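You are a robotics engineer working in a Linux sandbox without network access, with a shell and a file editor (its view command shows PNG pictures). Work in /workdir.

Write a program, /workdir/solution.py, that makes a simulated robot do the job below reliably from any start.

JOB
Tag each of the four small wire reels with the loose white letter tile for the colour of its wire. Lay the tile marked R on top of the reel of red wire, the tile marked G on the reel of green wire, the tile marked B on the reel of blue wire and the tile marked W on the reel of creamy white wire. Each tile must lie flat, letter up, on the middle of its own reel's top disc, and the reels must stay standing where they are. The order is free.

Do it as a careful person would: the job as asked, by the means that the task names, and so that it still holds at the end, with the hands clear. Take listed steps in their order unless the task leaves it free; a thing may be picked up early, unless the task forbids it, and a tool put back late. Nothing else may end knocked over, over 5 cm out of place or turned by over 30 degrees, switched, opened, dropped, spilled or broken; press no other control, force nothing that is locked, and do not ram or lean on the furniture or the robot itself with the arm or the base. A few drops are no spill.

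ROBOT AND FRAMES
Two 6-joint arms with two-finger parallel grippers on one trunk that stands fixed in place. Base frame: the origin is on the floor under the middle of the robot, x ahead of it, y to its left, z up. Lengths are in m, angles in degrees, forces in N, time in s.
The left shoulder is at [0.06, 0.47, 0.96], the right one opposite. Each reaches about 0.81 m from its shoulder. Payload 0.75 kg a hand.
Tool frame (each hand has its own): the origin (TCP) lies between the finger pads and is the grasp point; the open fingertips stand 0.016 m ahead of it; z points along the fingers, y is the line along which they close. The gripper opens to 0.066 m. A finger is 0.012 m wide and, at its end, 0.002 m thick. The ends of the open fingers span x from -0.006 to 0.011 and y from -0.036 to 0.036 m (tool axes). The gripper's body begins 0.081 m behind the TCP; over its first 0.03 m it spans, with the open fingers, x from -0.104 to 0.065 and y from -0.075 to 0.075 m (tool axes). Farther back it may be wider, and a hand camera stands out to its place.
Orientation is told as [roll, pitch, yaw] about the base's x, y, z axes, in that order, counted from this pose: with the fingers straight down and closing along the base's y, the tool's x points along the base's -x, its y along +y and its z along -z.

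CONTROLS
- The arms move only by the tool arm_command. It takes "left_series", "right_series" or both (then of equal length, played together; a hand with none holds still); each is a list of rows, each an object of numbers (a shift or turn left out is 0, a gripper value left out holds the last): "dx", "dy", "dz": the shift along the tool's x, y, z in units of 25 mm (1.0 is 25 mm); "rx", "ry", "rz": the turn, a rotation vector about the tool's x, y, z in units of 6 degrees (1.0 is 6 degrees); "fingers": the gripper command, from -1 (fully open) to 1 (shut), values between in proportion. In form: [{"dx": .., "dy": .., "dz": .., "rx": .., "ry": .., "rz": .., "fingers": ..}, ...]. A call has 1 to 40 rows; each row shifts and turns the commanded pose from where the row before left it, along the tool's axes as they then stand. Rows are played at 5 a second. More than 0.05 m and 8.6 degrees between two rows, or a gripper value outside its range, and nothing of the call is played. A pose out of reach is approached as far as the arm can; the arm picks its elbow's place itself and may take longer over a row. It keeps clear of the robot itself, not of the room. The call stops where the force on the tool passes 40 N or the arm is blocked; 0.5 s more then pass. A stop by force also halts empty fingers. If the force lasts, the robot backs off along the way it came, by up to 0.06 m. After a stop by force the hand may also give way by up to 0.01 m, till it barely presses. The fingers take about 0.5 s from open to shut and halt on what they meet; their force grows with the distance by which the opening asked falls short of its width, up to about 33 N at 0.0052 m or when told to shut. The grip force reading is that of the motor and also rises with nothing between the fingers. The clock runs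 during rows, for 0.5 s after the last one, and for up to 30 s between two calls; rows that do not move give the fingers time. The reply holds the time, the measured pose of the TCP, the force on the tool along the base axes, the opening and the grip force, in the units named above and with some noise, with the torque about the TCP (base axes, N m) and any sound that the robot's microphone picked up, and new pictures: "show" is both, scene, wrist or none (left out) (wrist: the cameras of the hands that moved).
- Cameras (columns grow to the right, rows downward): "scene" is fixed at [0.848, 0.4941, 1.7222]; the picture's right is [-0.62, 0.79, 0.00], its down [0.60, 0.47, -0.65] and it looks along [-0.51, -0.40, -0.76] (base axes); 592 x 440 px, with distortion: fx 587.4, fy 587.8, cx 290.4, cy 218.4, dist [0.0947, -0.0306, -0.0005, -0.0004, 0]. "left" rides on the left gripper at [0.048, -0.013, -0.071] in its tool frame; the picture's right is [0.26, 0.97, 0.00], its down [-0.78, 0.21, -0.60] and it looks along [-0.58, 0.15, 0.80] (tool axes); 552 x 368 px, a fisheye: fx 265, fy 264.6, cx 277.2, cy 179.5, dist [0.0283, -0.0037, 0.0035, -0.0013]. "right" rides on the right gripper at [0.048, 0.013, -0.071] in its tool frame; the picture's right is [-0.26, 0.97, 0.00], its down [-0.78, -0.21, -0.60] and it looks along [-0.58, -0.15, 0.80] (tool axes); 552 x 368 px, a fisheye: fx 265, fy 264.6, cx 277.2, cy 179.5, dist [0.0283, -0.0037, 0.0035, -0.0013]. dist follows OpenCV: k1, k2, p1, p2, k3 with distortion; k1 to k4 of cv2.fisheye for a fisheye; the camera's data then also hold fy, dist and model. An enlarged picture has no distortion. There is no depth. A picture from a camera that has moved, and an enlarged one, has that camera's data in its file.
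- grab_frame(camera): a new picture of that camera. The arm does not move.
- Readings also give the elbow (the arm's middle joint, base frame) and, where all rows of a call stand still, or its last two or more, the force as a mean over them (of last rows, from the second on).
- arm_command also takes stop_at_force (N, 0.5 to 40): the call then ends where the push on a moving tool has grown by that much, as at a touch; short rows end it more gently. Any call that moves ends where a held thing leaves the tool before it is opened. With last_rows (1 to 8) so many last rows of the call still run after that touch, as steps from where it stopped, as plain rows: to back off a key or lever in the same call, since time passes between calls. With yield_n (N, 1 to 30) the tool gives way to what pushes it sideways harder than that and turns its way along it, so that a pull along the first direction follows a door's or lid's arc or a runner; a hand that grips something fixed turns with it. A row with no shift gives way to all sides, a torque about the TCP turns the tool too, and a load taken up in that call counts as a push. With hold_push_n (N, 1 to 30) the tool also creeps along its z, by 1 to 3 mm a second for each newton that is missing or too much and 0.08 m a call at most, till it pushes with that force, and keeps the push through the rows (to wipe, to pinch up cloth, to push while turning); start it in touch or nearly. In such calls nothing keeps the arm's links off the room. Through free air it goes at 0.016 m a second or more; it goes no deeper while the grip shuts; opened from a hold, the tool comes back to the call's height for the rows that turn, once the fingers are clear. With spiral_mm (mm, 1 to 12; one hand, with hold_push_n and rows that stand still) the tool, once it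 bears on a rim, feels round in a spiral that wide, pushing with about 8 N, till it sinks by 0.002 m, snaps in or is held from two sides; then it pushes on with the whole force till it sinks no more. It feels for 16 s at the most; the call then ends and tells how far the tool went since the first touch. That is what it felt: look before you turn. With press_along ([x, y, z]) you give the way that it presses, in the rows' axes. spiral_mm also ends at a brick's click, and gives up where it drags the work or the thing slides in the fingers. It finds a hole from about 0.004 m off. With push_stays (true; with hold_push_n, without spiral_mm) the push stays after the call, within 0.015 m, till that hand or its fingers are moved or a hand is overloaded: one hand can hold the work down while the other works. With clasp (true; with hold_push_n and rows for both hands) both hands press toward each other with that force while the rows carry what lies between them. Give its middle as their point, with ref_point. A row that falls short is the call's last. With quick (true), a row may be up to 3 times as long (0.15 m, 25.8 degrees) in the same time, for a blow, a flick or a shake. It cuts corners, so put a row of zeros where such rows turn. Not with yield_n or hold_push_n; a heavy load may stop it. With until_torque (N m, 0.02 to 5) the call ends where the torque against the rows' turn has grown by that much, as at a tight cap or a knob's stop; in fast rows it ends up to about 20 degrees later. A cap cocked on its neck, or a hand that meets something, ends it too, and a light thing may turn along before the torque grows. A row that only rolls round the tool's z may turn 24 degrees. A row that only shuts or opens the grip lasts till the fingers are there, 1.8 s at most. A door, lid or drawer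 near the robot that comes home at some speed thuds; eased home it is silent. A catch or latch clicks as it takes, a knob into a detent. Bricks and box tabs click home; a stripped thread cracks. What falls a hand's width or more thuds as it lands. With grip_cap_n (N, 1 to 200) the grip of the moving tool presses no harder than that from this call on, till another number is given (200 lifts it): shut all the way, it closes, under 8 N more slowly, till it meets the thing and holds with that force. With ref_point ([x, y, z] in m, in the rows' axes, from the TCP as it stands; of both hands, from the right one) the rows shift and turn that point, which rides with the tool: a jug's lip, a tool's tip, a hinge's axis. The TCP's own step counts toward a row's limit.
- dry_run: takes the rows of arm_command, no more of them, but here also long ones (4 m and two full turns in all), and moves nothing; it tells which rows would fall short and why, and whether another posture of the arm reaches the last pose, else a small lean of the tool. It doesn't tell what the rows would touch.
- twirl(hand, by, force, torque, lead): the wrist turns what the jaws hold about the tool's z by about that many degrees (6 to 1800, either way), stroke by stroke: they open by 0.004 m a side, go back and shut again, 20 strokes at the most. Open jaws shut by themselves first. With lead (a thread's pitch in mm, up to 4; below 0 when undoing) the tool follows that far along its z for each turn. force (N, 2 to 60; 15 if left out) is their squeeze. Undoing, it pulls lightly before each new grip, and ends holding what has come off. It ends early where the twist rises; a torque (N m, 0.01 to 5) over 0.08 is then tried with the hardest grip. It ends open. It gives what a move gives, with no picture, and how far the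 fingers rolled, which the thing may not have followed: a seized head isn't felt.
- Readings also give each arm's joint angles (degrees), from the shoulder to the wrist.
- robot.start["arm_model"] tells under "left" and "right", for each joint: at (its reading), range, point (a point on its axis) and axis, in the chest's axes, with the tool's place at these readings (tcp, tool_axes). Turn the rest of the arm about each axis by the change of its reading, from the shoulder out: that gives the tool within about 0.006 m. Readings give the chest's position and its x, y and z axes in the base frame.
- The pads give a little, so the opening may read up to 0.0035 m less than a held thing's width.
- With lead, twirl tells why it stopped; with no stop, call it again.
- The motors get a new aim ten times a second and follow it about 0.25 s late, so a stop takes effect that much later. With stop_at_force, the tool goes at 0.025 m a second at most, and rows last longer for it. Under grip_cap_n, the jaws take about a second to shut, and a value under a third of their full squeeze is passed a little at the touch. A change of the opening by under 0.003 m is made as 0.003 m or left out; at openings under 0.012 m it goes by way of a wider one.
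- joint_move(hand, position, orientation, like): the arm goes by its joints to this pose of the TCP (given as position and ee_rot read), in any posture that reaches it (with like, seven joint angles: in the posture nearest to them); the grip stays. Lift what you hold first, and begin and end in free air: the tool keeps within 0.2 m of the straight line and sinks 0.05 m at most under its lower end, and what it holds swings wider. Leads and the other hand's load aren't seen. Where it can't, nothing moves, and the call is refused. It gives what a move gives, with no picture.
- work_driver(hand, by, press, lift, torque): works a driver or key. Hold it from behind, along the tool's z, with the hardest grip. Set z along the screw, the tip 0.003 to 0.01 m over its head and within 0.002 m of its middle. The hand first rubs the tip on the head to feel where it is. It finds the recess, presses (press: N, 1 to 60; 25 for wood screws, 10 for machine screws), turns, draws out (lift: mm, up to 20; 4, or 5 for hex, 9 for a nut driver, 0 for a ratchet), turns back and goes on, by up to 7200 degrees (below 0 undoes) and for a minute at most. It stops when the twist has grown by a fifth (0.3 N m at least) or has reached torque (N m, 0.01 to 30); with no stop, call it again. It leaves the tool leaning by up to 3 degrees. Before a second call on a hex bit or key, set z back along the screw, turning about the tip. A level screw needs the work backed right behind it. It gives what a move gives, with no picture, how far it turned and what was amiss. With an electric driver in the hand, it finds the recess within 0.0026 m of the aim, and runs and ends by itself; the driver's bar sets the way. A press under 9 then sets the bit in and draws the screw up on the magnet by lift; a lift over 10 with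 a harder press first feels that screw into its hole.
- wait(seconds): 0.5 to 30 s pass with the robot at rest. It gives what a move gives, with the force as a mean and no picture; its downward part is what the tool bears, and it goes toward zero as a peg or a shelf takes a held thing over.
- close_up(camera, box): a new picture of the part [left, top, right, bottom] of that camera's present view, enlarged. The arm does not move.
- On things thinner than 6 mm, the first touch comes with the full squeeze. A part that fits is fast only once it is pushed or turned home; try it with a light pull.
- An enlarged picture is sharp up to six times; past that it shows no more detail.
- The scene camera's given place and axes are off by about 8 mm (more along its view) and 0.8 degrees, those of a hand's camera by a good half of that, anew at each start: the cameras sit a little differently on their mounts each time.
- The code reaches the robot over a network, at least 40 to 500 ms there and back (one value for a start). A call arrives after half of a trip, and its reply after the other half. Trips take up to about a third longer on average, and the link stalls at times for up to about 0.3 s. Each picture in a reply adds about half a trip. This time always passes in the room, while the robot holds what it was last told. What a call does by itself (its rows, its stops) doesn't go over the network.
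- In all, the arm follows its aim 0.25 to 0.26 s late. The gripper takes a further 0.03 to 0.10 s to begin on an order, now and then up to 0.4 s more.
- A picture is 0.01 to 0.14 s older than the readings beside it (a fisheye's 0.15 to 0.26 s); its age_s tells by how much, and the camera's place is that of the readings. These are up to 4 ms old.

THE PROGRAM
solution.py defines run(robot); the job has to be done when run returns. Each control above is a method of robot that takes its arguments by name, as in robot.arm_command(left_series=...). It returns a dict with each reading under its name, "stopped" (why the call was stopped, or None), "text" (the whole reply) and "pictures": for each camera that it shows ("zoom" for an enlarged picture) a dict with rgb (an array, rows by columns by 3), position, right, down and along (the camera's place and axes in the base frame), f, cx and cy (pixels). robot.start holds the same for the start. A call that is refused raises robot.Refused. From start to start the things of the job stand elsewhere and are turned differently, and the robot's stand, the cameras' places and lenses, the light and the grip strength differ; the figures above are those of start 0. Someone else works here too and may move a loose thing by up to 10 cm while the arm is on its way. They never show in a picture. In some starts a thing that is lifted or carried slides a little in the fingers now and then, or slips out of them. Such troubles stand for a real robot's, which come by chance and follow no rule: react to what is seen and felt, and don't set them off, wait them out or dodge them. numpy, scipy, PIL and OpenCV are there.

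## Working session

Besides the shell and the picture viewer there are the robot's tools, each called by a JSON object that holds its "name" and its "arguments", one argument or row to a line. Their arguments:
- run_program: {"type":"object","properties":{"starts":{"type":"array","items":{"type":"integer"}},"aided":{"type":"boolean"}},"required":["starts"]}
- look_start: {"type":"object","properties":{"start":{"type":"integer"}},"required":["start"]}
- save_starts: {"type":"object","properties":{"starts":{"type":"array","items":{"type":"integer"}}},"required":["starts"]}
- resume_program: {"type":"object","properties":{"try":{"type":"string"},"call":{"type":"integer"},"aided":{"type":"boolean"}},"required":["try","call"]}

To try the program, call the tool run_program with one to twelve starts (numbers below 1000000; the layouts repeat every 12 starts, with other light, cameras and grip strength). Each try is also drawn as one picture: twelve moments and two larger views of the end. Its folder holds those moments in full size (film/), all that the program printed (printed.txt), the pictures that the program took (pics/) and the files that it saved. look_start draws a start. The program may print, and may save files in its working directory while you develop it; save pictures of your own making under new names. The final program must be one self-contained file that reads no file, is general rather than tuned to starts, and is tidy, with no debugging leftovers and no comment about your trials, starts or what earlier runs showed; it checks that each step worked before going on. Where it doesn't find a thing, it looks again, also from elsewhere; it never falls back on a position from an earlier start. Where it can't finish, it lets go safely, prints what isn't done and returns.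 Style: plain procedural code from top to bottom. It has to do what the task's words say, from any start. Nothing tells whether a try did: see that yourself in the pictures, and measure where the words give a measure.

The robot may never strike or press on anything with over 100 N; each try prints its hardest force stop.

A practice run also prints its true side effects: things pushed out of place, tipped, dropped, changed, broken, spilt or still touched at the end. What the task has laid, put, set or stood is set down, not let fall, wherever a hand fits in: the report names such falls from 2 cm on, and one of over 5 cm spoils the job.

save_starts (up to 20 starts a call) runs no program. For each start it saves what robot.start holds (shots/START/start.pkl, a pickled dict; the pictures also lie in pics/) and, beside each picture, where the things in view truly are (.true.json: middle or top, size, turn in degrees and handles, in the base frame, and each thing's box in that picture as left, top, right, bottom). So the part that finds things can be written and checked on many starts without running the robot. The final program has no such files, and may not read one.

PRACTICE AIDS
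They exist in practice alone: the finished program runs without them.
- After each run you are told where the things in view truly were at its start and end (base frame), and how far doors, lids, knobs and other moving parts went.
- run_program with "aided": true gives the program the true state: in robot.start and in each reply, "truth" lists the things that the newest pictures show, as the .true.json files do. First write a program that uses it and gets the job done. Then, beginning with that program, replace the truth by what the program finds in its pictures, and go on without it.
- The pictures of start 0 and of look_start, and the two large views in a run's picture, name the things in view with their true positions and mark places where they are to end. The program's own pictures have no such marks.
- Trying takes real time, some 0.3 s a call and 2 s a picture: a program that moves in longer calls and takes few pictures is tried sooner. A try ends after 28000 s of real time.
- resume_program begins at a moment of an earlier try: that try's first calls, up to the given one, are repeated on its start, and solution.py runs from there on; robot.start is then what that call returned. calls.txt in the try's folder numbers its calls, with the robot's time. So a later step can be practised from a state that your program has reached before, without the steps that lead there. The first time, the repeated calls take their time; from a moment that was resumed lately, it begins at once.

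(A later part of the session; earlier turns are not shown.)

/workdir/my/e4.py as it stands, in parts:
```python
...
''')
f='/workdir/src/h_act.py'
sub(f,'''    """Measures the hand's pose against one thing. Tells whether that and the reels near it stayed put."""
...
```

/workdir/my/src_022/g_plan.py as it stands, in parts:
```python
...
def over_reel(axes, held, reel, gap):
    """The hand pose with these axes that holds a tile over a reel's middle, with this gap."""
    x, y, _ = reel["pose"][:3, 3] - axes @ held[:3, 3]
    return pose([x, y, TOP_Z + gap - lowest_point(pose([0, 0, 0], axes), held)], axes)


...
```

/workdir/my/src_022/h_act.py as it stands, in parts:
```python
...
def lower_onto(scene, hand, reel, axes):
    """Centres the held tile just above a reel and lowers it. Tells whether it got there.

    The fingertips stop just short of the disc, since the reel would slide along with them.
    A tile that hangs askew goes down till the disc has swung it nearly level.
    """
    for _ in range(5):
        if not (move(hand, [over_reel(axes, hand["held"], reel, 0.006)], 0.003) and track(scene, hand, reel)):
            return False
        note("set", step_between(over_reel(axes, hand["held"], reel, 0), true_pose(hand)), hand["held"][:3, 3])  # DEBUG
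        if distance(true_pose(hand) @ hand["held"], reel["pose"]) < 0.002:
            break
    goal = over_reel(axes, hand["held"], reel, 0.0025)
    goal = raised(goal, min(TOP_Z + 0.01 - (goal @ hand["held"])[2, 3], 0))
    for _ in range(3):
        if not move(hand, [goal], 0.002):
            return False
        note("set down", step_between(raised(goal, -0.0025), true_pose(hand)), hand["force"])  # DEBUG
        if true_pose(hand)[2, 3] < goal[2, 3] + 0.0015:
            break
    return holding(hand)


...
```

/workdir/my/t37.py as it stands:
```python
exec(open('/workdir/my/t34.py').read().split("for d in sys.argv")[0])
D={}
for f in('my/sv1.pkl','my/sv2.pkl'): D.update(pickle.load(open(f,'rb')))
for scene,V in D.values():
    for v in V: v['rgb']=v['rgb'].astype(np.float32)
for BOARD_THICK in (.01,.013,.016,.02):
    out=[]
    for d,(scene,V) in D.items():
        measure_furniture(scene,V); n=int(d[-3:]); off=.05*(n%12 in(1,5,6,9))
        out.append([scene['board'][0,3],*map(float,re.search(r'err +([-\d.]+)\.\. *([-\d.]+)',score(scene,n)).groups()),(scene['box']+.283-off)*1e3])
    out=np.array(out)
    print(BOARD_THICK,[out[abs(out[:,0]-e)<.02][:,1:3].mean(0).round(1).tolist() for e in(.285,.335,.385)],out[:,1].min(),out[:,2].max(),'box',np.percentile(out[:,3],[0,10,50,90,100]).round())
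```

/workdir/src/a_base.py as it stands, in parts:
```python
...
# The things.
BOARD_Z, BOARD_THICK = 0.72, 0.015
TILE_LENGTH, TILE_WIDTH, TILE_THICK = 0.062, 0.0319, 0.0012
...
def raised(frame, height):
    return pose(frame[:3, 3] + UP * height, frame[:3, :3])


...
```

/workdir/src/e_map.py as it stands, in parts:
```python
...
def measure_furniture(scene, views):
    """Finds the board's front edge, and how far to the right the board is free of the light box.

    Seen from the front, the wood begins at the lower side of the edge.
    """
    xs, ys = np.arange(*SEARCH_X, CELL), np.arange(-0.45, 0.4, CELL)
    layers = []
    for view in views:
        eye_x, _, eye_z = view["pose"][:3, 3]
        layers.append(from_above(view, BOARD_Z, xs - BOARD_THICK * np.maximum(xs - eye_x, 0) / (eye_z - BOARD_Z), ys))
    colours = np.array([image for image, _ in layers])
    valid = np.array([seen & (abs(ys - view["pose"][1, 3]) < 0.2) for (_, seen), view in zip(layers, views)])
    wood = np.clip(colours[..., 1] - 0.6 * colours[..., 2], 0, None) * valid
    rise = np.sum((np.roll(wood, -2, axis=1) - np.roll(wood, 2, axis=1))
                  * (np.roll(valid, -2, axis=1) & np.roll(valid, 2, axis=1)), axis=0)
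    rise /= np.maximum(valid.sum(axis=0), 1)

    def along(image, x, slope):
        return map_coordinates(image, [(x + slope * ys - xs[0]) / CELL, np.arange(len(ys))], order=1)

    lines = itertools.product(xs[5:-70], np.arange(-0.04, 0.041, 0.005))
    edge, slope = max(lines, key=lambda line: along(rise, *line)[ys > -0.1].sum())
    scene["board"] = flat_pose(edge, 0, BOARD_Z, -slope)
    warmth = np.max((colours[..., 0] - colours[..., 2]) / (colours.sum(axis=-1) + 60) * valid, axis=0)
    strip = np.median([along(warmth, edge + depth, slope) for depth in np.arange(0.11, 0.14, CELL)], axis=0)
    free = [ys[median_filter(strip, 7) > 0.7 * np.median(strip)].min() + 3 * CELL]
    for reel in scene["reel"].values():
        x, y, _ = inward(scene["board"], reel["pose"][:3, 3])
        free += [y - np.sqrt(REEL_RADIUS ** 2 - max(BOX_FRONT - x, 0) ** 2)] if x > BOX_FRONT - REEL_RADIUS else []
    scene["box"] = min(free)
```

```bash
cd /workdir; sed -i 's/BOARD_Z, BOARD_THICK = 0.72, 0.015/BOARD_Z, EDGE_HEIGHT = 0.72, 0.007/' src/a_base.py; sed -i 's/BOARD_THICK/EDGE_HEIGHT/; s/np.arange(0.11, 0.14, CELL)/np.arange(0.104, 0.134, CELL)/; s/\.min() + 3 \* CELL\]/.min() + 4 * CELL]/' src/e_map.py; sed -i 's/for BOARD_THICK in (.01,.013,.016,.02)/for EDGE_HEIGHT in (.007,)/; s/print(BOARD_THICK/print(EDGE_HEIGHT/' my/t37.py; python3 my/t37.py; python3 - <<'E'
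import sys; sys.path.insert(0,'/workdir/my'); from sub import *
f='/workdir/src/h_act.py'
sub(f,'goal = over_reel(axes, hand["held"], reel, 0.0025)','goal = over_reel(axes, hand["held"], reel, 0.003)')
sub(f,'raised(goal, -0.0025)','raised(goal, -0.003)')
E
cd /workdir; my/build.sh my/dbg.py; rm -rf my/src_023; cp -r src my/src_023; rm my/sv?.pkl
```

```text
0.007 [[-1.9, 0.1], [-1.5, 0.9], [0.6, 3.5]] -4.2 4.1 box [-9. -7. -1. 11. 13.]
built 1693 lines
```

{"name": "run_program", "arguments": {
  "starts": [142,143,144,145,146,147,148,149,150,151,152,153]
}}

```text
start 142: the program ran to its end; ended at 490 s after 220 calls; force stops 0; side effects: none; picture: runs/023_start142/film.png
truly, at the start (base frame, m): letter tile middle [0.368, -0.126, 0.721], turned 90.0 degrees; wire reel middle [0.429, -0.221, 0.741], turned 6.0 degrees; letter tile middle [0.375, 0.01, 0.721], turned -90.0 degrees; wire reel middle [0.391, -0.062, 0.741], turned -58.0 degrees; letter tile middle [0.375, 0.065, 0.721], turned -90.0 degrees; wire reel middle [0.41, 0.12, 0.741], turned -90.0 degrees; letter tile middle [0.437, 0.223, 0.721], turned 68.0 degrees; wire reel middle [0.375, 0.314, 0.741], turned -63.0 degrees; piano contra b key middle [0.546, 0.271, 0.819], turned to -0.0 degrees (shut 0.0, open 3.0); piano contra a key middle [0.547, 0.297, 0.819], turned to -0.0 degrees (shut 0.0, open 3.0); piano great c key middle [0.547, 0.253, 0.819], turned to -0.0 degrees (shut 0.0, open 3.0); piano contra g key middle [0.547, 0.322, 0.819], turned to -0.0 degrees (shut 0.0, open 3.0); piano great d key middle [0.549, 0.227, 0.819], turned to -0.0 degrees (shut 0.0, open 3.0); piano contra f key middle [0.546, 0.347, 0.819], turned to -0.0 degrees (shut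 0.0, open 3.0); piano great e key middle [0.547, 0.201, 0.819], turned to -0.0 degrees (shut 0.0, open 3.0); piano contra e key middle [0.547, 0.366, 0.819], turned to -0.0 degrees (shut 0.0, open 3.0)
truly, at the end (base frame, m): letter tile middle [0.429, -0.222, 0.764], turned 43.0 degrees; wire reel middle [0.429, -0.221, 0.741], turned 6.0 degrees; letter tile middle [0.39, -0.061, 0.764], turned -123.0 degrees; wire reel middle [0.391, -0.062, 0.741], turned -58.0 degrees; letter tile middle [0.412, 0.122, 0.764], turned -90.0 degrees; wire reel middle [0.41, 0.12, 0.741], turned -90.0 degrees; letter tile middle [0.374, 0.316, 0.764], turned 83.0 degrees; wire reel middle [0.375, 0.314, 0.741], turned -63.0 degrees; letter tile middle [0.431, -0.37, 0.897], turned -90.0 degrees; letter tile middle [0.431, -0.337, 0.897], turned -90.0 degrees; letter tile middle [0.431, -0.404, 0.897], turned -90.0 degrees; letter tile middle [0.431, -0.303, 0.897], turned -90.0 degrees; letter tile middle [0.431, -0.437, 0.897], turned -90.0 degrees; letter tile middle [0.431, -0.37, 0.828], turned -90.0 degrees; letter tile middle [0.431, -0.337, 0.828], turned -90.0 degrees; letter tile middle [0.431, -0.404, 0.828], turned -90.0 degrees
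truly, parts that move: piano contra b key turns from 0 (shut) to 3 (open) degrees: -0 at the start, -0 to -0 on the way, -0 at the end; piano contra a key turns from 0 (shut) to 3 (open) degrees: -0 at the start, -0 to -0 on the way, -0 at the end; piano great c key turns from 0 (shut) to 3 (open) degrees: -0 at the start, -0 to -0 on the way, -0 at the end; piano contra g key turns from 0 (shut) to 3 (open) degrees: -0 at the start, -0 to -0 on the way, -0 at the end; piano great d key turns from 0 (shut) to 3 (open) degrees: -0 at the start, -0 to -0 on the way, -0 at the end; piano contra f key turns from 0 (shut) to 3 (open) degrees: -0 at the start, -0 to -0 on the way, -0 at the end; piano great e key turns from 0 (shut) to 3 (open) degrees: -0 at the start, -0 to -0 on the way, -0 at the end; piano contra e key turns from 0 (shut) to 3 (open) degrees: -0 at the start, -0 to -0 on the way, -0 at the end
All four reels are tagged.

start 143: the program ran to its end; ended at 522 s after 269 calls; force stops 0; side effects: none; picture: runs/023_start143/film.png
truly, at the start (base frame, m): letter tile middle [0.418, -0.119, 0.721], turned -102.0 degrees; wire reel middle [0.368, -0.246, 0.741], turned -100.0 degrees; letter tile middle [0.375, 0.01, 0.721], turned -90.0 degrees; wire reel middle [0.427, -0.045, 0.741], turned 80.0 degrees; letter tile middle [0.375, 0.065, 0.721], turned -90.0 degrees; wire reel middle [0.41, 0.12, 0.741], turned -90.0 degrees; letter tile middle [0.392, 0.218, 0.721], turned -168.0 degrees; wire reel middle [0.389, 0.317, 0.741], turned 2.0 degrees; piano contra b key middle [0.546, 0.272, 0.819], turned to -0.0 degrees (shut 0.0, open 3.0); piano great c key middle [0.547, 0.253, 0.819], turned to -0.0 degrees (shut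 0.0, open 3.0); piano contra a key middle [0.547, 0.297, 0.819], turned to -0.0 degrees (shut 0.0, open 3.0); piano great d key middle [0.549, 0.227, 0.819], turned to -0.0 degrees (shut 0.0, open 3.0); piano contra g key middle [0.547, 0.322, 0.819], turned to -0.0 degrees (shut 0.0, open 3.0); piano great e key middle [0.547, 0.201, 0.819], turned to -0.0 degrees (shut 0.0, open 3.0); piano contra f key middle [0.546, 0.347, 0.819], turned to -0.0 degrees (shut 0.0, open 3.0); piano great f key middle [0.546, 0.182, 0.819], turned to -0.0 degrees (shut 0.0, open 3.0)
truly, at the end (base frame, m): letter tile middle [0.369, -0.247, 0.764], turned -103.0 degrees; wire reel middle [0.368, -0.246, 0.741], turned -100.0 degrees; letter tile middle [0.428, -0.045, 0.764], turned -90.0 degrees; wire reel middle [0.427, -0.045, 0.741], turned 80.0 degrees; letter tile middle [0.411, 0.121, 0.764], turned -90.0 degrees; wire reel middle [0.41, 0.12, 0.741], turned -90.0 degrees; letter tile middle [0.39, 0.317, 0.764], turned -135.0 degrees; wire reel middle [0.389, 0.317, 0.741], turned 2.0 degrees; letter tile middle [0.432, -0.37, 0.897], turned -90.0 degrees; letter tile middle [0.432, -0.336, 0.897], turned -90.0 degrees; letter tile middle [0.432, -0.403, 0.897], turned -90.0 degrees; letter tile middle [0.432, -0.303, 0.897], turned -90.0 degrees; letter tile middle [0.432, -0.437, 0.897], turned -90.0 degrees; letter tile middle [0.432, -0.37, 0.828], turned -90.0 degrees; letter tile middle [0.432, -0.336, 0.828], turned -90.0 degrees; letter tile middle [0.432, -0.403, 0.828], turned -90.0 degrees
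truly, parts that move: piano contra b key turns from 0 (shut) to 3 (open) degrees: -0 at the start, -0 to -0 on the way, -0 at the end; piano great c key turns from 0 (shut) to 3 (open) degrees: -0 at the start, -0 to -0 on the way, -0 at the end; piano contra a key turns from 0 (shut) to 3 (open) degrees: -0 at the start, -0 to -0 on the way, -0 at the end; piano great d key turns from 0 (shut) to 3 (open) degrees: -0 at the start, -0 to -0 on the way, -0 at the end; piano contra g key turns from 0 (shut) to 3 (open) degrees: -0 at the start, -0 to -0 on the way, -0 at the end; piano great e key turns from 0 (shut) to 3 (open) degrees: -0 at the start, -0 to -0 on the way, -0 at the end; piano contra f key turns from 0 (shut) to 3 (open) degrees: -0 at the start, -0 to -0 on the way, -0 at the end; piano great f key turns from 0 (shut) to 3 (open) degrees: -0 at the start, -0 to -0 on the way, -0 at the end
All four reels are tagged.

start 144: the program ran to its end; ended at 424 s after 200 calls; force stops 0; side effects: none; picture: runs/023_start144/film.png
truly, at the start (base frame, m): letter tile middle [0.38, -0.12, 0.721], turned -90.0 degrees; wire reel middle [0.38, -0.204, 0.741], turned 177.0 degrees; letter tile middle [0.375, 0.01, 0.721], turned -90.0 degrees; wire reel middle [0.392, -0.047, 0.741], turned -167.0 degrees; letter tile middle [0.375, 0.065, 0.721], turned -90.0 degrees; wire reel middle [0.41, 0.12, 0.741], turned -90.0 degrees; letter tile middle [0.389, 0.184, 0.721], turned 134.0 degrees; wire reel middle [0.375, 0.281, 0.741], turned -98.0 degrees; piano great c key middle [0.547, 0.253, 0.819], turned to -0.0 degrees (shut 0.0, open 3.0); piano contra b key middle [0.546, 0.271, 0.819], turned to -0.0 degrees (shut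 0.0, open 3.0); piano great d key middle [0.549, 0.227, 0.819], turned to -0.0 degrees (shut 0.0, open 3.0); piano contra a key middle [0.547, 0.297, 0.819], turned to -0.0 degrees (shut 0.0, open 3.0); piano great e key middle [0.547, 0.201, 0.819], turned to -0.0 degrees (shut 0.0, open 3.0); piano great f key middle [0.546, 0.182, 0.819], turned to -0.0 degrees (shut 0.0, open 3.0); piano contra g key middle [0.547, 0.322, 0.819], turned to -0.0 degrees (shut 0.0, open 3.0); piano great c sharp key middle [0.583, 0.241, 0.827], turned to -0.0 degrees (shut 0.0, open 3.0)
truly, at the end (base frame, m): letter tile middle [0.382, -0.205, 0.764], turned -91.0 degrees; wire reel middle [0.38, -0.204, 0.741], turned 177.0 degrees; letter tile middle [0.395, -0.046, 0.764], turned -90.0 degrees; wire reel middle [0.392, -0.047, 0.741], turned -167.0 degrees; letter tile middle [0.412, 0.121, 0.764], turned -89.0 degrees; wire reel middle [0.41, 0.12, 0.741], turned -90.0 degrees; letter tile middle [0.376, 0.281, 0.764], turned 119.0 degrees; wire reel middle [0.375, 0.281, 0.741], turned -98.0 degrees; letter tile middle [0.431, -0.37, 0.897], turned -90.0 degrees; letter tile middle [0.431, -0.337, 0.897], turned -90.0 degrees; letter tile middle [0.431, -0.404, 0.897], turned -90.0 degrees; letter tile middle [0.431, -0.303, 0.897], turned -90.0 degrees; letter tile middle [0.431, -0.437, 0.897], turned -90.0 degrees; letter tile middle [0.431, -0.37, 0.828], turned -90.0 degrees; letter tile middle [0.431, -0.337, 0.828], turned -90.0 degrees; letter tile middle [0.431, -0.404, 0.828], turned -90.0 degrees
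truly, parts that move: piano great c key turns from 0 (shut) to 3 (open) degrees: -0 at the start, -0 to -0 on the way, -0 at the end; piano contra b key turns from 0 (shut) to 3 (open) degrees: -0 at the start, -0 to -0 on the way, -0 at the end; piano great d key turns from 0 (shut) to 3 (open) degrees: -0 at the start, -0 to -0 on the way, -0 at the end; piano contra a key turns from 0 (shut) to 3 (open) degrees: -0 at the start, -0 to -0 on the way, -0 at the end; piano great e key turns from 0 (shut) to 3 (open) degrees: -0 at the start, -0 to -0 on the way, -0 at the end; piano great f key turns from 0 (shut) to 3 (open) degrees: -0 at the start, -0 to -0 on the way, -0 at the end; piano contra g key turns from 0 (shut) to 3 (open) degrees: -0 at the start, -0 to -0 on the way, -0 at the end; piano great c sharp key turns from 0 (shut) to 3 (open) degrees: -0 at the start, -0 to -0 on the way, -0 at the end
All four reels are tagged.

start 145: the program ran to its end; ended at 373 s after 203 calls; force stops 0; side effects: none; picture: runs/023_start145/film.png
truly, at the start (base frame, m): letter tile middle [0.33, -0.07, 0.721], turned -90.0 degrees; wire reel middle [0.332, -0.16, 0.741], turned 50.0 degrees; letter tile middle [0.325, 0.06, 0.721], turned -90.0 degrees; wire reel middle [0.368, -0.01, 0.741], turned -83.0 degrees; letter tile middle [0.307, 0.148, 0.721], turned -168.0 degrees; wire reel middle [0.378, 0.175, 0.741], turned -178.0 degrees; letter tile middle [0.32, 0.238, 0.721], turned 40.0 degrees; wire reel middle [0.378, 0.361, 0.741], turned -162.0 degrees; piano great d key middle [0.499, 0.277, 0.819], turned to -0.0 degrees (shut 0.0, open 3.0); piano great e key middle [0.497, 0.251, 0.819], turned to -0.0 degrees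 (shut 0.0, open 3.0); piano great c key middle [0.497, 0.303, 0.819], turned to -0.0 degrees (shut 0.0, open 3.0); piano great f key middle [0.496, 0.232, 0.819], turned to -0.0 degrees (shut 0.0, open 3.0); piano contra b key middle [0.496, 0.322, 0.819], turned to -0.0 degrees (shut 0.0, open 3.0); piano great g key middle [0.497, 0.207, 0.819], turned to -0.0 degrees (shut 0.0, open 3.0); piano contra a key middle [0.497, 0.347, 0.819], turned to -0.0 degrees (shut 0.0, open 3.0); piano great d sharp key middle [0.533, 0.263, 0.827], turned to -0.0 degrees (shut 0.0, open 3.0)
truly, at the end (base frame, m): letter tile middle [0.341, -0.19, 0.764], turned -75.0 degrees; wire reel middle [0.34, -0.189, 0.741], turned 51.0 degrees; letter tile middle [0.37, -0.01, 0.764], turned -90.0 degrees; wire reel middle [0.368, -0.01, 0.741], turned -83.0 degrees; letter tile middle [0.379, 0.175, 0.764], turned -108.0 degrees; wire reel middle [0.378, 0.175, 0.741], turned -178.0 degrees; letter tile middle [0.379, 0.361, 0.764], turned 85.0 degrees; wire reel middle [0.378, 0.361, 0.741], turned -162.0 degrees; letter tile middle [0.382, -0.353, 0.897], turned -90.0 degrees; letter tile middle [0.382, -0.387, 0.897], turned -90.0 degrees; letter tile middle [0.382, -0.32, 0.897], turned -90.0 degrees; letter tile middle [0.382, -0.253, 0.897], turned -90.0 degrees; letter tile middle [0.382, -0.353, 0.828], turned -90.0 degrees; letter tile middle [0.382, -0.32, 0.828], turned -90.0 degrees; light box middle [0.395, -0.383, 0.829], turned -90.0 degrees; letter tile middle [0.382, -0.353, 0.758], turned -90.0 degrees
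truly, parts that move: piano great d key turns from 0 (shut) to 3 (open) degrees: -0 at the start, -0 to -0 on the way, -0 at the end; piano great e key turns from 0 (shut) to 3 (open) degrees: -0 at the start, -0 to -0 on the way, -0 at the end; piano great c key turns from 0 (shut) to 3 (open) degrees: -0 at the start, -0 to -0 on the way, -0 at the end; piano great f key turns from 0 (shut) to 3 (open) degrees: -0 at the start, -0 to -0 on the way, -0 at the end; piano contra b key turns from 0 (shut) to 3 (open) degrees: -0 at the start, -0 to -0 on the way, -0 at the end; piano great g key turns from 0 (shut) to 3 (open) degrees: -0 at the start, -0 to -0 on the way, -0 at the end; piano contra a key turns from 0 (shut) to 3 (open) degrees: -0 at the start, -0 to -0 on the way, -0 at the end; piano great d sharp key turns from 0 (shut) to 3 (open) degrees: -0 at the start, -0 to -0 on the way, -0 at the end
All four reels are tagged.

start 146: the program ran to its end; ended at 392 s after 200 calls; force stops 0; side effects: none; picture: runs/023_start146/film.png
truly, at the start (base frame, m): letter tile middle [0.43, -0.12, 0.721], turned -90.0 degrees; wire reel middle [0.483, -0.205, 0.741], turned 175.0 degrees; letter tile middle [0.425, 0.01, 0.721], turned -90.0 degrees; wire reel middle [0.447, -0.05, 0.741], turned -67.0 degrees; letter tile middle [0.425, 0.065, 0.721], turned -90.0 degrees; wire reel middle [0.46, 0.12, 0.741], turned -90.0 degrees; letter tile middle [0.446, 0.194, 0.721], turned 38.0 degrees; wire reel middle [0.429, 0.293, 0.741], turned -69.0 degrees; letter tile middle [0.481, -0.303, 0.897], turned -90.0 degrees; letter tile middle [0.481, -0.303, 0.828], turned -90.0 degrees; letter tile middle [0.481, -0.337, 0.897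], turned -90.0 degrees; letter tile middle [0.481, -0.337, 0.828], turned -90.0 degrees; piano middle a key middle [0.597, -0.198, 0.819], turned to -0.0 degrees (shut 0.0, open 3.0); piano middle g key middle [0.597, -0.172, 0.819], turned to -0.0 degrees (shut 0.0, open 3.0); piano middle b key middle [0.596, -0.223, 0.819], turned to -0.0 degrees (shut 0.0, open 3.0); letter tile middle [0.481, -0.37, 0.897], turned -90.0 degrees
truly, at the end (base frame, m): letter tile middle [0.484, -0.207, 0.764], turned -90.0 degrees; wire reel middle [0.483, -0.205, 0.741], turned 175.0 degrees; letter tile middle [0.448, -0.052, 0.764], turned -91.0 degrees; wire reel middle [0.447, -0.05, 0.741], turned -67.0 degrees; letter tile middle [0.462, 0.119, 0.764], turned -91.0 degrees; wire reel middle [0.46, 0.12, 0.741], turned -90.0 degrees; letter tile middle [0.43, 0.291, 0.764], turned 51.0 degrees; wire reel middle [0.429, 0.293, 0.741], turned -69.0 degrees; letter tile middle [0.481, -0.37, 0.897], turned -90.0 degrees; letter tile middle [0.481, -0.337, 0.897], turned -90.0 degrees; letter tile middle [0.481, -0.404, 0.897], turned -90.0 degrees; letter tile middle [0.481, -0.303, 0.897], turned -90.0 degrees; letter tile middle [0.481, -0.437, 0.897], turned -90.0 degrees; letter tile middle [0.481, -0.37, 0.828], turned -90.0 degrees; letter tile middle [0.481, -0.337, 0.828], turned -90.0 degrees; letter tile middle [0.481, -0.404, 0.828], turned -90.0 degrees
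truly, parts that move: piano middle a key turns from 0 (shut) to 3 (open) degrees: -0 at the start, -0 to -0 on the way, -0 at the end; piano middle g key turns from 0 (shut) to 3 (open) degrees: -0 at the start, -0 to -0 on the way, -0 at the end; piano middle b key turns from 0 (shut) to 3 (open) degrees: -0 at the start, -0 to -0 on the way, -0 at the end; piano middle f key turns from 0 (shut) to 3 (open) degrees: -0 at the start, -0 to -0 on the way, -0 at the end; piano small a key turns from 0 (shut) to 3 (open) degrees: -0 at the start, -0 to -0 on the way, -0 at the end; piano small b key turns from 0 (shut) to 3 (open) degrees: -0 at the start, -0 to -0 on the way, -0 at the end; piano small g key turns from 0 (shut) to 3 (open) degrees: -0 at the start, -0 to -0 on the way, -0 at the end; piano small f key turns from 0 (shut) to 3 (open) degrees: -0 at the start, -0 to -0 on the way, -0 at the end
All four reels are tagged.

start 147: the program ran to its end; ended at 532 s after 252 calls; force stops 0; side effects: none; picture: runs/023_start147/film.png
truly, at the start (base frame, m): letter tile middle [0.426, -0.135, 0.721], turned -99.0 degrees; wire reel middle [0.4, -0.216, 0.741], turned -152.0 degrees; letter tile middle [0.36, -0.009, 0.721], turned 2.0 degrees; wire reel middle [0.433, -0.054, 0.741], turned 105.0 degrees; letter tile middle [0.375, 0.065, 0.721], turned -90.0 degrees; wire reel middle [0.383, 0.128, 0.741], turned 90.0 degrees; letter tile middle [0.397, 0.2, 0.721], turned -49.0 degrees; wire reel middle [0.385, 0.306, 0.741], turned -27.0 degrees; letter tile middle [0.431, -0.303, 0.897], turned -90.0 degrees; piano middle f key middle [0.546, -0.147, 0.819], turned to -0.0 degrees (shut 0.0, open 3.0); piano middle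 e key middle [0.547, -0.128, 0.819], turned to -0.0 degrees (shut 0.0, open 3.0); letter tile middle [0.431, -0.303, 0.828], turned -90.0 degrees; piano middle g key middle [0.547, -0.172, 0.819], turned to -0.0 degrees (shut 0.0, open 3.0); piano middle d key middle [0.549, -0.103, 0.819], turned to -0.0 degrees (shut 0.0, open 3.0); piano middle a key middle [0.547, -0.198, 0.819], turned to -0.0 degrees (shut 0.0, open 3.0); piano middle c key middle [0.547, -0.077, 0.819], turned to -0.0 degrees (shut 0.0, open 3.0)
truly, at the end (base frame, m): letter tile middle [0.4, -0.215, 0.764], turned -84.0 degrees; wire reel middle [0.4, -0.216, 0.741], turned -152.0 degrees; letter tile middle [0.433, -0.055, 0.764], turned -88.0 degrees; wire reel middle [0.433, -0.054, 0.741], turned 105.0 degrees; letter tile middle [0.383, 0.128, 0.764], turned -90.0 degrees; wire reel middle [0.383, 0.128, 0.741], turned 90.0 degrees; letter tile middle [0.386, 0.305, 0.764], turned -64.0 degrees; wire reel middle [0.385, 0.306, 0.741], turned -27.0 degrees; letter tile middle [0.431, -0.37, 0.897], turned -90.0 degrees; letter tile middle [0.431, -0.337, 0.897], turned -90.0 degrees; letter tile middle [0.431, -0.404, 0.897], turned -90.0 degrees; letter tile middle [0.431, -0.303, 0.897], turned -90.0 degrees; letter tile middle [0.431, -0.437, 0.897], turned -90.0 degrees; letter tile middle [0.431, -0.37, 0.828], turned -90.0 degrees; letter tile middle [0.431, -0.337, 0.828], turned -90.0 degrees; letter tile middle [0.431, -0.404, 0.828], turned -90.0 degrees
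truly, parts that move: piano middle f key turns from 0 (shut) to 3 (open) degrees: -0 at the start, -0 to -0 on the way, -0 at the end; piano middle e key turns from 0 (shut) to 3 (open) degrees: -0 at the start, -0 to -0 on the way, -0 at the end; piano middle g key turns from 0 (shut) to 3 (open) degrees: -0 at the start, -0 to -0 on the way, -0 at the end; piano middle d key turns from 0 (shut) to 3 (open) degrees: -0 at the start, -0 to -0 on the way, -0 at the end; piano middle a key turns from 0 (shut) to 3 (open) degrees: -0 at the start, -0 to -0 on the way, -0 at the end; piano middle c key turns from 0 (shut) to 3 (open) degrees: -0 at the start, -0 to -0 on the way, -0 at the end; piano great b key turns from 0 (shut) to 3 (open) degrees: -0 at the start, -0 to -0 on the way, -0 at the end; piano small c key turns from 0 (shut) to 3 (open) degrees: -0 at the start, -0 to -0 on the way, -0 at the end
All four reels are tagged.

start 148: the program ran to its end; ended at 479 s after 253 calls; force stops 0; side effects: none; picture: runs/023_start148/film.png
truly, at the start (base frame, m): letter tile middle [0.33, -0.12, 0.721], turned -90.0 degrees; wire reel middle [0.371, -0.188, 0.741], turned -165.0 degrees; letter tile middle [0.325, 0.01, 0.721], turned -90.0 degrees; wire reel middle [0.347, -0.047, 0.741], turned 74.0 degrees; letter tile middle [0.325, 0.065, 0.721], turned -90.0 degrees; wire reel middle [0.319, 0.123, 0.741], turned 88.0 degrees; letter tile middle [0.338, 0.221, 0.721], turned -114.0 degrees; wire reel middle [0.335, 0.303, 0.741], turned 92.0 degrees; piano contra a key middle [0.497, 0.297, 0.819], turned to -0.0 degrees (shut 0.0, open 3.0); piano contra b key middle [0.496, 0.271, 0.819], turned to -0.0 degrees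 (shut 0.0, open 3.0); piano contra g key middle [0.497, 0.322, 0.819], turned to -0.0 degrees (shut 0.0, open 3.0); piano great c key middle [0.497, 0.253, 0.819], turned to -0.0 degrees (shut 0.0, open 3.0); piano contra a sharp key middle [0.533, 0.282, 0.827], turned to -0.0 degrees (shut 0.0, open 3.0); piano contra g sharp key middle [0.533, 0.309, 0.827], turned to -0.0 degrees (shut 0.0, open 3.0); piano contra f key middle [0.496, 0.347, 0.819], turned to -0.0 degrees (shut 0.0, open 3.0); piano great d key middle [0.499, 0.227, 0.819], turned to -0.0 degrees (shut 0.0, open 3.0)
truly, at the end (base frame, m): letter tile middle [0.372, -0.189, 0.764], turned -107.0 degrees; wire reel middle [0.371, -0.188, 0.741], turned -165.0 degrees; letter tile middle [0.348, -0.046, 0.764], turned -91.0 degrees; wire reel middle [0.347, -0.047, 0.741], turned 74.0 degrees; letter tile middle [0.319, 0.122, 0.764], turned -89.0 degrees; wire reel middle [0.319, 0.123, 0.741], turned 88.0 degrees; letter tile middle [0.336, 0.303, 0.764], turned -99.0 degrees; wire reel middle [0.335, 0.303, 0.741], turned 92.0 degrees; letter tile middle [0.381, -0.37, 0.897], turned -90.0 degrees; letter tile middle [0.381, -0.337, 0.897], turned -90.0 degrees; letter tile middle [0.381, -0.404, 0.897], turned -90.0 degrees; letter tile middle [0.381, -0.303, 0.897], turned -90.0 degrees; letter tile middle [0.381, -0.437, 0.897], turned -90.0 degrees; letter tile middle [0.381, -0.37, 0.828], turned -90.0 degrees; letter tile middle [0.381, -0.337, 0.828], turned -90.0 degrees; letter tile middle [0.381, -0.404, 0.828], turned -90.0 degrees
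truly, parts that move: piano contra a key turns from 0 (shut) to 3 (open) degrees: -0 at the start, -0 to -0 on the way, -0 at the end; piano contra b key turns from 0 (shut) to 3 (open) degrees: -0 at the start, -0 to -0 on the way, -0 at the end; piano contra g key turns from 0 (shut) to 3 (open) degrees: -0 at the start, -0 to -0 on the way, -0 at the end; piano great c key turns from 0 (shut) to 3 (open) degrees: -0 at the start, -0 to -0 on the way, -0 at the end; piano contra a sharp key turns from 0 (shut) to 3 (open) degrees: -0 at the start, -0 to -0 on the way, -0 at the end; piano contra g sharp key turns from 0 (shut) to 3 (open) degrees: -0 at the start, -0 to -0 on the way, -0 at the end; piano contra f key turns from 0 (shut) to 3 (open) degrees: -0 at the start, -0 to -0 on the way, -0 at the end; piano great d key turns from 0 (shut) to 3 (open) degrees: -0 at the start, -0 to -0 on the way, -0 at the end
All four reels are tagged.

start 149: the program ran to its end; ended at 374 s after 196 calls; force stops 0; side effects: none; picture: runs/023_start149/film.png
truly, at the start (base frame, m): letter tile middle [0.38, -0.07, 0.721], turned -90.0 degrees; wire reel middle [0.391, -0.161, 0.741], turned 29.0 degrees; letter tile middle [0.375, 0.06, 0.721], turned -90.0 degrees; wire reel middle [0.426, 0.004, 0.741], turned 70.0 degrees; letter tile middle [0.375, 0.115, 0.721], turned -90.0 degrees; wire reel middle [0.432, 0.174, 0.741], turned 11.0 degrees; letter tile middle [0.373, 0.264, 0.721], turned -119.0 degrees; wire reel middle [0.433, 0.354, 0.741], turned 100.0 degrees; piano contra b key middle [0.546, 0.321, 0.819], turned to -0.0 degrees (shut 0.0, open 3.0); piano contra a key middle [0.547, 0.347, 0.819], turned to -0.0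 degrees (shut 0.0, open 3.0); piano great c key middle [0.547, 0.303, 0.819], turned to -0.0 degrees (shut 0.0, open 3.0); piano contra g key middle [0.547, 0.372, 0.819], turned to -0.0 degrees (shut 0.0, open 3.0); piano great d key middle [0.549, 0.277, 0.819], turned to -0.0 degrees (shut 0.0, open 3.0); piano contra f key middle [0.546, 0.397, 0.819], turned to -0.0 degrees (shut 0.0, open 3.0); piano great e key middle [0.547, 0.251, 0.819], turned to -0.0 degrees (shut 0.0, open 3.0); piano great f key middle [0.546, 0.232, 0.819], turned to -0.0 degrees (shut 0.0, open 3.0)
truly, at the end (base frame, m): letter tile middle [0.392, -0.162, 0.764], turned -90.0 degrees; wire reel middle [0.391, -0.161, 0.741], turned 29.0 degrees; letter tile middle [0.426, 0.005, 0.764], turned -106.0 degrees; wire reel middle [0.426, 0.004, 0.741], turned 70.0 degrees; letter tile middle [0.43, 0.174, 0.764], turned -90.0 degrees; wire reel middle [0.432, 0.174, 0.741], turned 11.0 degrees; letter tile middle [0.433, 0.349, 0.764], turned -96.0 degrees; wire reel middle [0.433, 0.349, 0.741], turned 100.0 degrees; letter tile middle [0.431, -0.354, 0.897], turned -90.0 degrees; letter tile middle [0.431, -0.387, 0.897], turned -90.0 degrees; letter tile middle [0.431, -0.32, 0.897], turned -90.0 degrees; letter tile middle [0.431, -0.287, 0.897], turned -90.0 degrees; letter tile middle [0.431, -0.253, 0.897], turned -90.0 degrees; letter tile middle [0.431, -0.354, 0.828], turned -90.0 degrees; letter tile middle [0.431, -0.32, 0.828], turned -90.0 degrees; light box middle [0.445, -0.383, 0.829], turned -90.0 degrees
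truly, parts that move: piano contra b key turns from 0 (shut) to 3 (open) degrees: -0 at the start, -0 to -0 on the way, -0 at the end; piano contra a key turns from 0 (shut) to 3 (open) degrees: -0 at the start, -0 to -0 on the way, -0 at the end; piano great c key turns from 0 (shut) to 3 (open) degrees: -0 at the start, -0 to -0 on the way, -0 at the end; piano contra g key turns from 0 (shut) to 3 (open) degrees: -0 at the start, -0 to -0 on the way, -0 at the end; piano great d key turns from 0 (shut) to 3 (open) degrees: -0 at the start, -0 to -0 on the way, -0 at the end; piano contra f key turns from 0 (shut) to 3 (open) degrees: -0 at the start, -0 to -0 on the way, -0 at the end; piano great e key turns from 0 (shut) to 3 (open) degrees: -0 at the start, -0 to -0 on the way, -0 at the end; piano great f key turns from 0 (shut) to 3 (open) degrees: -0 at the start, -0 to -0 on the way, -0 at the end
All four reels are tagged.

start 150: the program ran to its end; ended at 362 s after 192 calls; force stops 0; side effects: none; picture: runs/023_start150/film.png
truly, at the start (base frame, m): letter tile middle [0.33, -0.07, 0.721], turned -90.0 degrees; wire reel middle [0.346, -0.162, 0.741], turned -39.0 degrees; letter tile middle [0.325, 0.061, 0.721], turned -89.0 degrees; wire reel middle [0.346, 0.01, 0.741], turned 74.0 degrees; letter tile middle [0.325, 0.115, 0.721], turned -90.0 degrees; wire reel middle [0.374, 0.172, 0.741], turned 93.0 degrees; letter tile middle [0.345, 0.262, 0.721], turned 100.0 degrees; wire reel middle [0.363, 0.367, 0.741], turned 86.0 degrees; piano contra a key middle [0.497, 0.347, 0.819], turned to -0.0 degrees (shut 0.0, open 3.0); piano contra g key middle [0.497, 0.372, 0.819], turned to -0.0 degrees (shut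 0.0, open 3.0); piano contra b key middle [0.496, 0.322, 0.819], turned to -0.0 degrees (shut 0.0, open 3.0); piano contra f key middle [0.496, 0.397, 0.819], turned to -0.0 degrees (shut 0.0, open 3.0); piano contra g sharp key middle [0.533, 0.359, 0.827], turned to -0.0 degrees (shut 0.0, open 3.0); piano contra a sharp key middle [0.533, 0.332, 0.827], turned to -0.0 degrees (shut 0.0, open 3.0); piano contra f sharp key middle [0.533, 0.386, 0.827], turned to -0.0 degrees (shut 0.0, open 3.0); piano great c key middle [0.497, 0.303, 0.819], turned to -0.0 degrees (shut 0.0, open 3.0)
truly, at the end (base frame, m): letter tile middle [0.346, -0.164, 0.764], turned -91.0 degrees; wire reel middle [0.346, -0.162, 0.741], turned -39.0 degrees; letter tile middle [0.346, 0.01, 0.764], turned -91.0 degrees; wire reel middle [0.346, 0.009, 0.741], turned 73.0 degrees; letter tile middle [0.375, 0.173, 0.764], turned -91.0 degrees; wire reel middle [0.374, 0.172, 0.741], turned 93.0 degrees; letter tile middle [0.364, 0.367, 0.764], turned 100.0 degrees; wire reel middle [0.363, 0.367, 0.741], turned 86.0 degrees; letter tile middle [0.382, -0.353, 0.897], turned -90.0 degrees; letter tile middle [0.382, -0.387, 0.897], turned -90.0 degrees; letter tile middle [0.382, -0.32, 0.897], turned -90.0 degrees; letter tile middle [0.382, -0.353, 0.828], turned -90.0 degrees; letter tile middle [0.382, -0.32, 0.828], turned -90.0 degrees; light box middle [0.395, -0.383, 0.829], turned -90.0 degrees; letter tile middle [0.382, -0.286, 0.828], turned -90.0 degrees; letter tile middle [0.382, -0.253, 0.828], turned -90.0 degrees
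truly, parts that move: piano contra a key turns from 0 (shut) to 3 (open) degrees: -0 at the start, -0 to -0 on the way, -0 at the end; piano contra g key turns from 0 (shut) to 3 (open) degrees: -0 at the start, -0 to -0 on the way, -0 at the end; piano contra b key turns from 0 (shut) to 3 (open) degrees: -0 at the start, -0 to -0 on the way, -0 at the end; piano contra f key turns from 0 (shut) to 3 (open) degrees: -0 at the start, -0 to -0 on the way, -0 at the end; piano contra g sharp key turns from 0 (shut) to 3 (open) degrees: -0 at the start, -0 to -0 on the way, -0 at the end; piano contra a sharp key turns from 0 (shut) to 3 (open) degrees: -0 at the start, -0 to -0 on the way, -0 at the end; piano contra f sharp key turns from 0 (shut) to 3 (open) degrees: -0 at the start, -0 to -0 on the way, -0 at the end; piano great c key turns from 0 (shut) to 3 (open) degrees: -0 at the start, -0 to -0 on the way, -0 at the end
All four reels are tagged.

start 151: the program ran to its end; ended at 447 s after 202 calls; force stops 0; side effects: none; picture: runs/023_start151/film.png
truly, at the start (base frame, m): letter tile middle [0.317, -0.128, 0.721], turned -88.0 degrees; wire reel middle [0.342, -0.229, 0.741], turned -86.0 degrees; letter tile middle [0.325, 0.011, 0.721], turned -90.0 degrees; wire reel middle [0.326, -0.04, 0.741], turned 25.0 degrees; letter tile middle [0.325, 0.065, 0.721], turned -90.0 degrees; wire reel middle [0.36, 0.12, 0.741], turned -90.0 degrees; letter tile middle [0.393, 0.212, 0.721], turned -80.0 degrees; wire reel middle [0.358, 0.304, 0.741], turned -94.0 degrees; piano great f key middle [0.496, 0.182, 0.819], turned to -0.0 degrees (shut 0.0, open 3.0); piano great e key middle [0.497, 0.201, 0.819], turned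 to -0.0 degrees (shut 0.0, open 3.0); piano great g key middle [0.497, 0.157, 0.819], turned to -0.0 degrees (shut 0.0, open 3.0); piano great d key middle [0.499, 0.227, 0.819], turned to -0.0 degrees (shut 0.0, open 3.0); piano great a key middle [0.497, 0.132, 0.819], turned to -0.0 degrees (shut 0.0, open 3.0); piano great c key middle [0.497, 0.253, 0.819], turned to -0.0 degrees (shut 0.0, open 3.0); piano great b key middle [0.496, 0.107, 0.819], turned to -0.0 degrees (shut 0.0, open 3.0); piano middle c key middle [0.497, -0.077, 0.819], turned to -0.0 degrees (shut 0.0, open 3.0)
truly, at the end (base frame, m): letter tile middle [0.343, -0.228, 0.764], turned -88.0 degrees; wire reel middle [0.342, -0.229, 0.741], turned -86.0 degrees; letter tile middle [0.327, -0.041, 0.764], turned -104.0 degrees; wire reel middle [0.326, -0.041, 0.741], turned 24.0 degrees; letter tile middle [0.362, 0.12, 0.764], turned -90.0 degrees; wire reel middle [0.36, 0.12, 0.741], turned -90.0 degrees; letter tile middle [0.359, 0.304, 0.764], turned -79.0 degrees; wire reel middle [0.358, 0.304, 0.741], turned -94.0 degrees; letter tile middle [0.382, -0.37, 0.897], turned -90.0 degrees; letter tile middle [0.382, -0.336, 0.897], turned -90.0 degrees; letter tile middle [0.382, -0.403, 0.897], turned -90.0 degrees; letter tile middle [0.382, -0.303, 0.897], turned -90.0 degrees; letter tile middle [0.382, -0.437, 0.897], turned -90.0 degrees; letter tile middle [0.382, -0.37, 0.828], turned -90.0 degrees; letter tile middle [0.382, -0.336, 0.828], turned -90.0 degrees; letter tile middle [0.382, -0.403, 0.828], turned -90.0 degrees
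truly, parts that move: piano great f key turns from 0 (shut) to 3 (open) degrees: -0 at the start, -0 to -0 on the way, -0 at the end; piano great e key turns from 0 (shut) to 3 (open) degrees: -0 at the start, -0 to -0 on the way, -0 at the end; piano great g key turns from 0 (shut) to 3 (open) degrees: -0 at the start, -0 to -0 on the way, -0 at the end; piano great d key turns from 0 (shut) to 3 (open) degrees: -0 at the start, -0 to -0 on the way, -0 at the end; piano great a key turns from 0 (shut) to 3 (open) degrees: -0 at the start, -0 to -0 on the way, -0 at the end; piano great c key turns from 0 (shut) to 3 (open) degrees: -0 at the start, -0 to -0 on the way, -0 at the end; piano great b key turns from 0 (shut) to 3 (open) degrees: -0 at the start, -0 to -0 on the way, -0 at the end; piano middle c key turns from 0 (shut) to 3 (open) degrees: -0 at the start, -0 to -0 on the way, -0 at the end
All four reels are tagged.

start 152: the program ran to its end; ended at 530 s after 254 calls; force stops 0; side effects: none; picture: runs/023_start152/film.png
truly, at the start (base frame, m): letter tile middle [0.401, -0.14, 0.721], turned 167.0 degrees; wire reel middle [0.38, -0.224, 0.741], turned -89.0 degrees; letter tile middle [0.375, 0.01, 0.721], turned -89.0 degrees; wire reel middle [0.389, -0.04, 0.741], turned -10.0 degrees; letter tile middle [0.375, 0.065, 0.721], turned -90.0 degrees; wire reel middle [0.41, 0.12, 0.741], turned -90.0 degrees; letter tile middle [0.372, 0.187, 0.721], turned 116.0 degrees; wire reel middle [0.38, 0.305, 0.741], turned 128.0 degrees; piano contra b key middle [0.546, 0.271, 0.819], turned to -0.0 degrees (shut 0.0, open 3.0); piano great c key middle [0.547, 0.253, 0.819], turned to -0.0 degrees (shut 0.0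, open 3.0); piano contra a key middle [0.547, 0.297, 0.819], turned to -0.0 degrees (shut 0.0, open 3.0); piano great d key middle [0.549, 0.227, 0.819], turned to -0.0 degrees (shut 0.0, open 3.0); piano contra g key middle [0.547, 0.322, 0.819], turned to -0.0 degrees (shut 0.0, open 3.0); piano great e key middle [0.547, 0.201, 0.819], turned to -0.0 degrees (shut 0.0, open 3.0); piano contra f key middle [0.546, 0.347, 0.819], turned to -0.0 degrees (shut 0.0, open 3.0); piano contra a sharp key middle [0.583, 0.282, 0.827], turned to -0.0 degrees (shut 0.0, open 3.0)
truly, at the end (base frame, m): letter tile middle [0.38, -0.226, 0.764], turned 167.0 degrees; wire reel middle [0.38, -0.224, 0.741], turned -89.0 degrees; letter tile middle [0.389, -0.04, 0.764], turned -89.0 degrees; wire reel middle [0.389, -0.041, 0.741], turned -10.0 degrees; letter tile middle [0.41, 0.121, 0.764], turned -90.0 degrees; wire reel middle [0.41, 0.12, 0.741], turned -90.0 degrees; letter tile middle [0.38, 0.306, 0.764], turned 101.0 degrees; wire reel middle [0.38, 0.305, 0.741], turned 128.0 degrees; letter tile middle [0.431, -0.37, 0.897], turned -90.0 degrees; letter tile middle [0.431, -0.337, 0.897], turned -90.0 degrees; letter tile middle [0.431, -0.404, 0.897], turned -90.0 degrees; letter tile middle [0.431, -0.303, 0.897], turned -90.0 degrees; letter tile middle [0.431, -0.437, 0.897], turned -90.0 degrees; letter tile middle [0.431, -0.37, 0.828], turned -90.0 degrees; letter tile middle [0.431, -0.337, 0.828], turned -90.0 degrees; letter tile middle [0.431, -0.404, 0.828], turned -90.0 degrees
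truly, parts that move: piano contra b key turns from 0 (shut) to 3 (open) degrees: -0 at the start, -0 to -0 on the way, -0 at the end; piano great c key turns from 0 (shut) to 3 (open) degrees: -0 at the start, -0 to -0 on the way, -0 at the end; piano contra a key turns from 0 (shut) to 3 (open) degrees: -0 at the start, -0 to -0 on the way, -0 at the end; piano great d key turns from 0 (shut) to 3 (open) degrees: -0 at the start, -0 to -0 on the way, -0 at the end; piano contra g key turns from 0 (shut) to 3 (open) degrees: -0 at the start, -0 to -0 on the way, -0 at the end; piano great e key turns from 0 (shut) to 3 (open) degrees: -0 at the start, -0 to -0 on the way, -0 at the end; piano contra f key turns from 0 (shut) to 3 (open) degrees: -0 at the start, -0 to -0 on the way, -0 at the end; piano contra a sharp key turns from 0 (shut) to 3 (open) degrees: -0 at the start, -0 to -0 on the way, -0 at the end
All four reels are tagged.

start 153: the program ran to its end; ended at 644 s after 362 calls; force stops 0; side effects: none; picture: runs/023_start153/film.png
truly, at the start (base frame, m): letter tile middle [0.443, -0.077, 0.721], turned 73.0 degrees; wire reel middle [0.429, -0.178, 0.741], turned -175.0 degrees; letter tile middle [0.425, 0.06, 0.721], turned -90.0 degrees; wire reel middle [0.474, -0.002, 0.741], turned 56.0 degrees; letter tile middle [0.446, 0.097, 0.721], turned -90.0 degrees; wire reel middle [0.46, 0.17, 0.742], turned -90.0 degrees; letter tile middle [0.438, 0.233, 0.721], turned 56.0 degrees; wire reel middle [0.466, 0.329, 0.741], turned 120.0 degrees; letter tile middle [0.481, -0.253, 0.897], turned -90.0 degrees; letter tile middle [0.481, -0.253, 0.828], turned -90.0 degrees; piano middle f key middle [0.596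, -0.097, 0.819], turned to -0.0 degrees (shut 0.0, open 3.0); piano middle e key middle [0.597, -0.078, 0.819], turned to -0.0 degrees (shut 0.0, open 3.0); piano middle g key middle [0.597, -0.122, 0.819], turned to -0.0 degrees (shut 0.0, open 3.0); piano middle d key middle [0.599, -0.053, 0.819], turned to -0.0 degrees (shut 0.0, open 3.0); letter tile middle [0.481, -0.287, 0.897], turned -90.0 degrees; piano middle c key middle [0.597, -0.027, 0.819], turned to -0.0 degrees (shut 0.0, open 3.0)
truly, at the end (base frame, m): letter tile middle [0.431, -0.176, 0.764], turned 119.0 degrees; wire reel middle [0.429, -0.178, 0.741], turned -175.0 degrees; letter tile middle [0.474, -0.003, 0.764], turned -120.0 degrees; wire reel middle [0.474, -0.002, 0.741], turned 56.0 degrees; letter tile middle [0.463, 0.172, 0.764], turned -87.0 degrees; wire reel middle [0.462, 0.171, 0.741], turned -93.0 degrees; letter tile middle [0.465, 0.33, 0.764], turned 73.0 degrees; wire reel middle [0.466, 0.329, 0.741], turned 120.0 degrees; letter tile middle [0.481, -0.354, 0.897], turned -90.0 degrees; letter tile middle [0.481, -0.387, 0.897], turned -90.0 degrees; letter tile middle [0.481, -0.32, 0.897], turned -90.0 degrees; letter tile middle [0.481, -0.287, 0.897], turned -90.0 degrees; letter tile middle [0.481, -0.253, 0.897], turned -90.0 degrees; letter tile middle [0.481, -0.354, 0.828], turned -90.0 degrees; letter tile middle [0.481, -0.32, 0.828], turned -90.0 degrees; light box power switch middle [0.499, -0.493, 0.943], turned to 7.0 degrees (shut -7.0, open 7.0)
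truly, parts that move: piano middle f key turns from 0 (shut) to 3 (open) degrees: -0 at the start, -0 to -0 on the way, -0 at the end; piano middle e key turns from 0 (shut) to 3 (open) degrees: -0 at the start, -0 to -0 on the way, -0 at the end; piano middle g key turns from 0 (shut) to 3 (open) degrees: -0 at the start, -0 to -0 on the way, -0 at the end; piano middle d key turns from 0 (shut) to 3 (open) degrees: -0 at the start, -0 to -0 on the way, -0 at the end; piano middle c key turns from 0 (shut) to 3 (open) degrees: -0 at the start, -0 to -0 on the way, -0 at the end; light box power switch turns from -7 (shut) to 7 (open) degrees: 7 at the start, 7 to 7 on the way, 7 at the end; piano small f key turns from 0 (shut) to 3 (open) degrees: -0 at the start, -0 to -0 on the way, -0 at the end; piano small b key turns from 0 (shut) to 3 (open) degrees: -0 at the start, -0 to -0 on the way, -0 at the end
All four reels are tagged.
```

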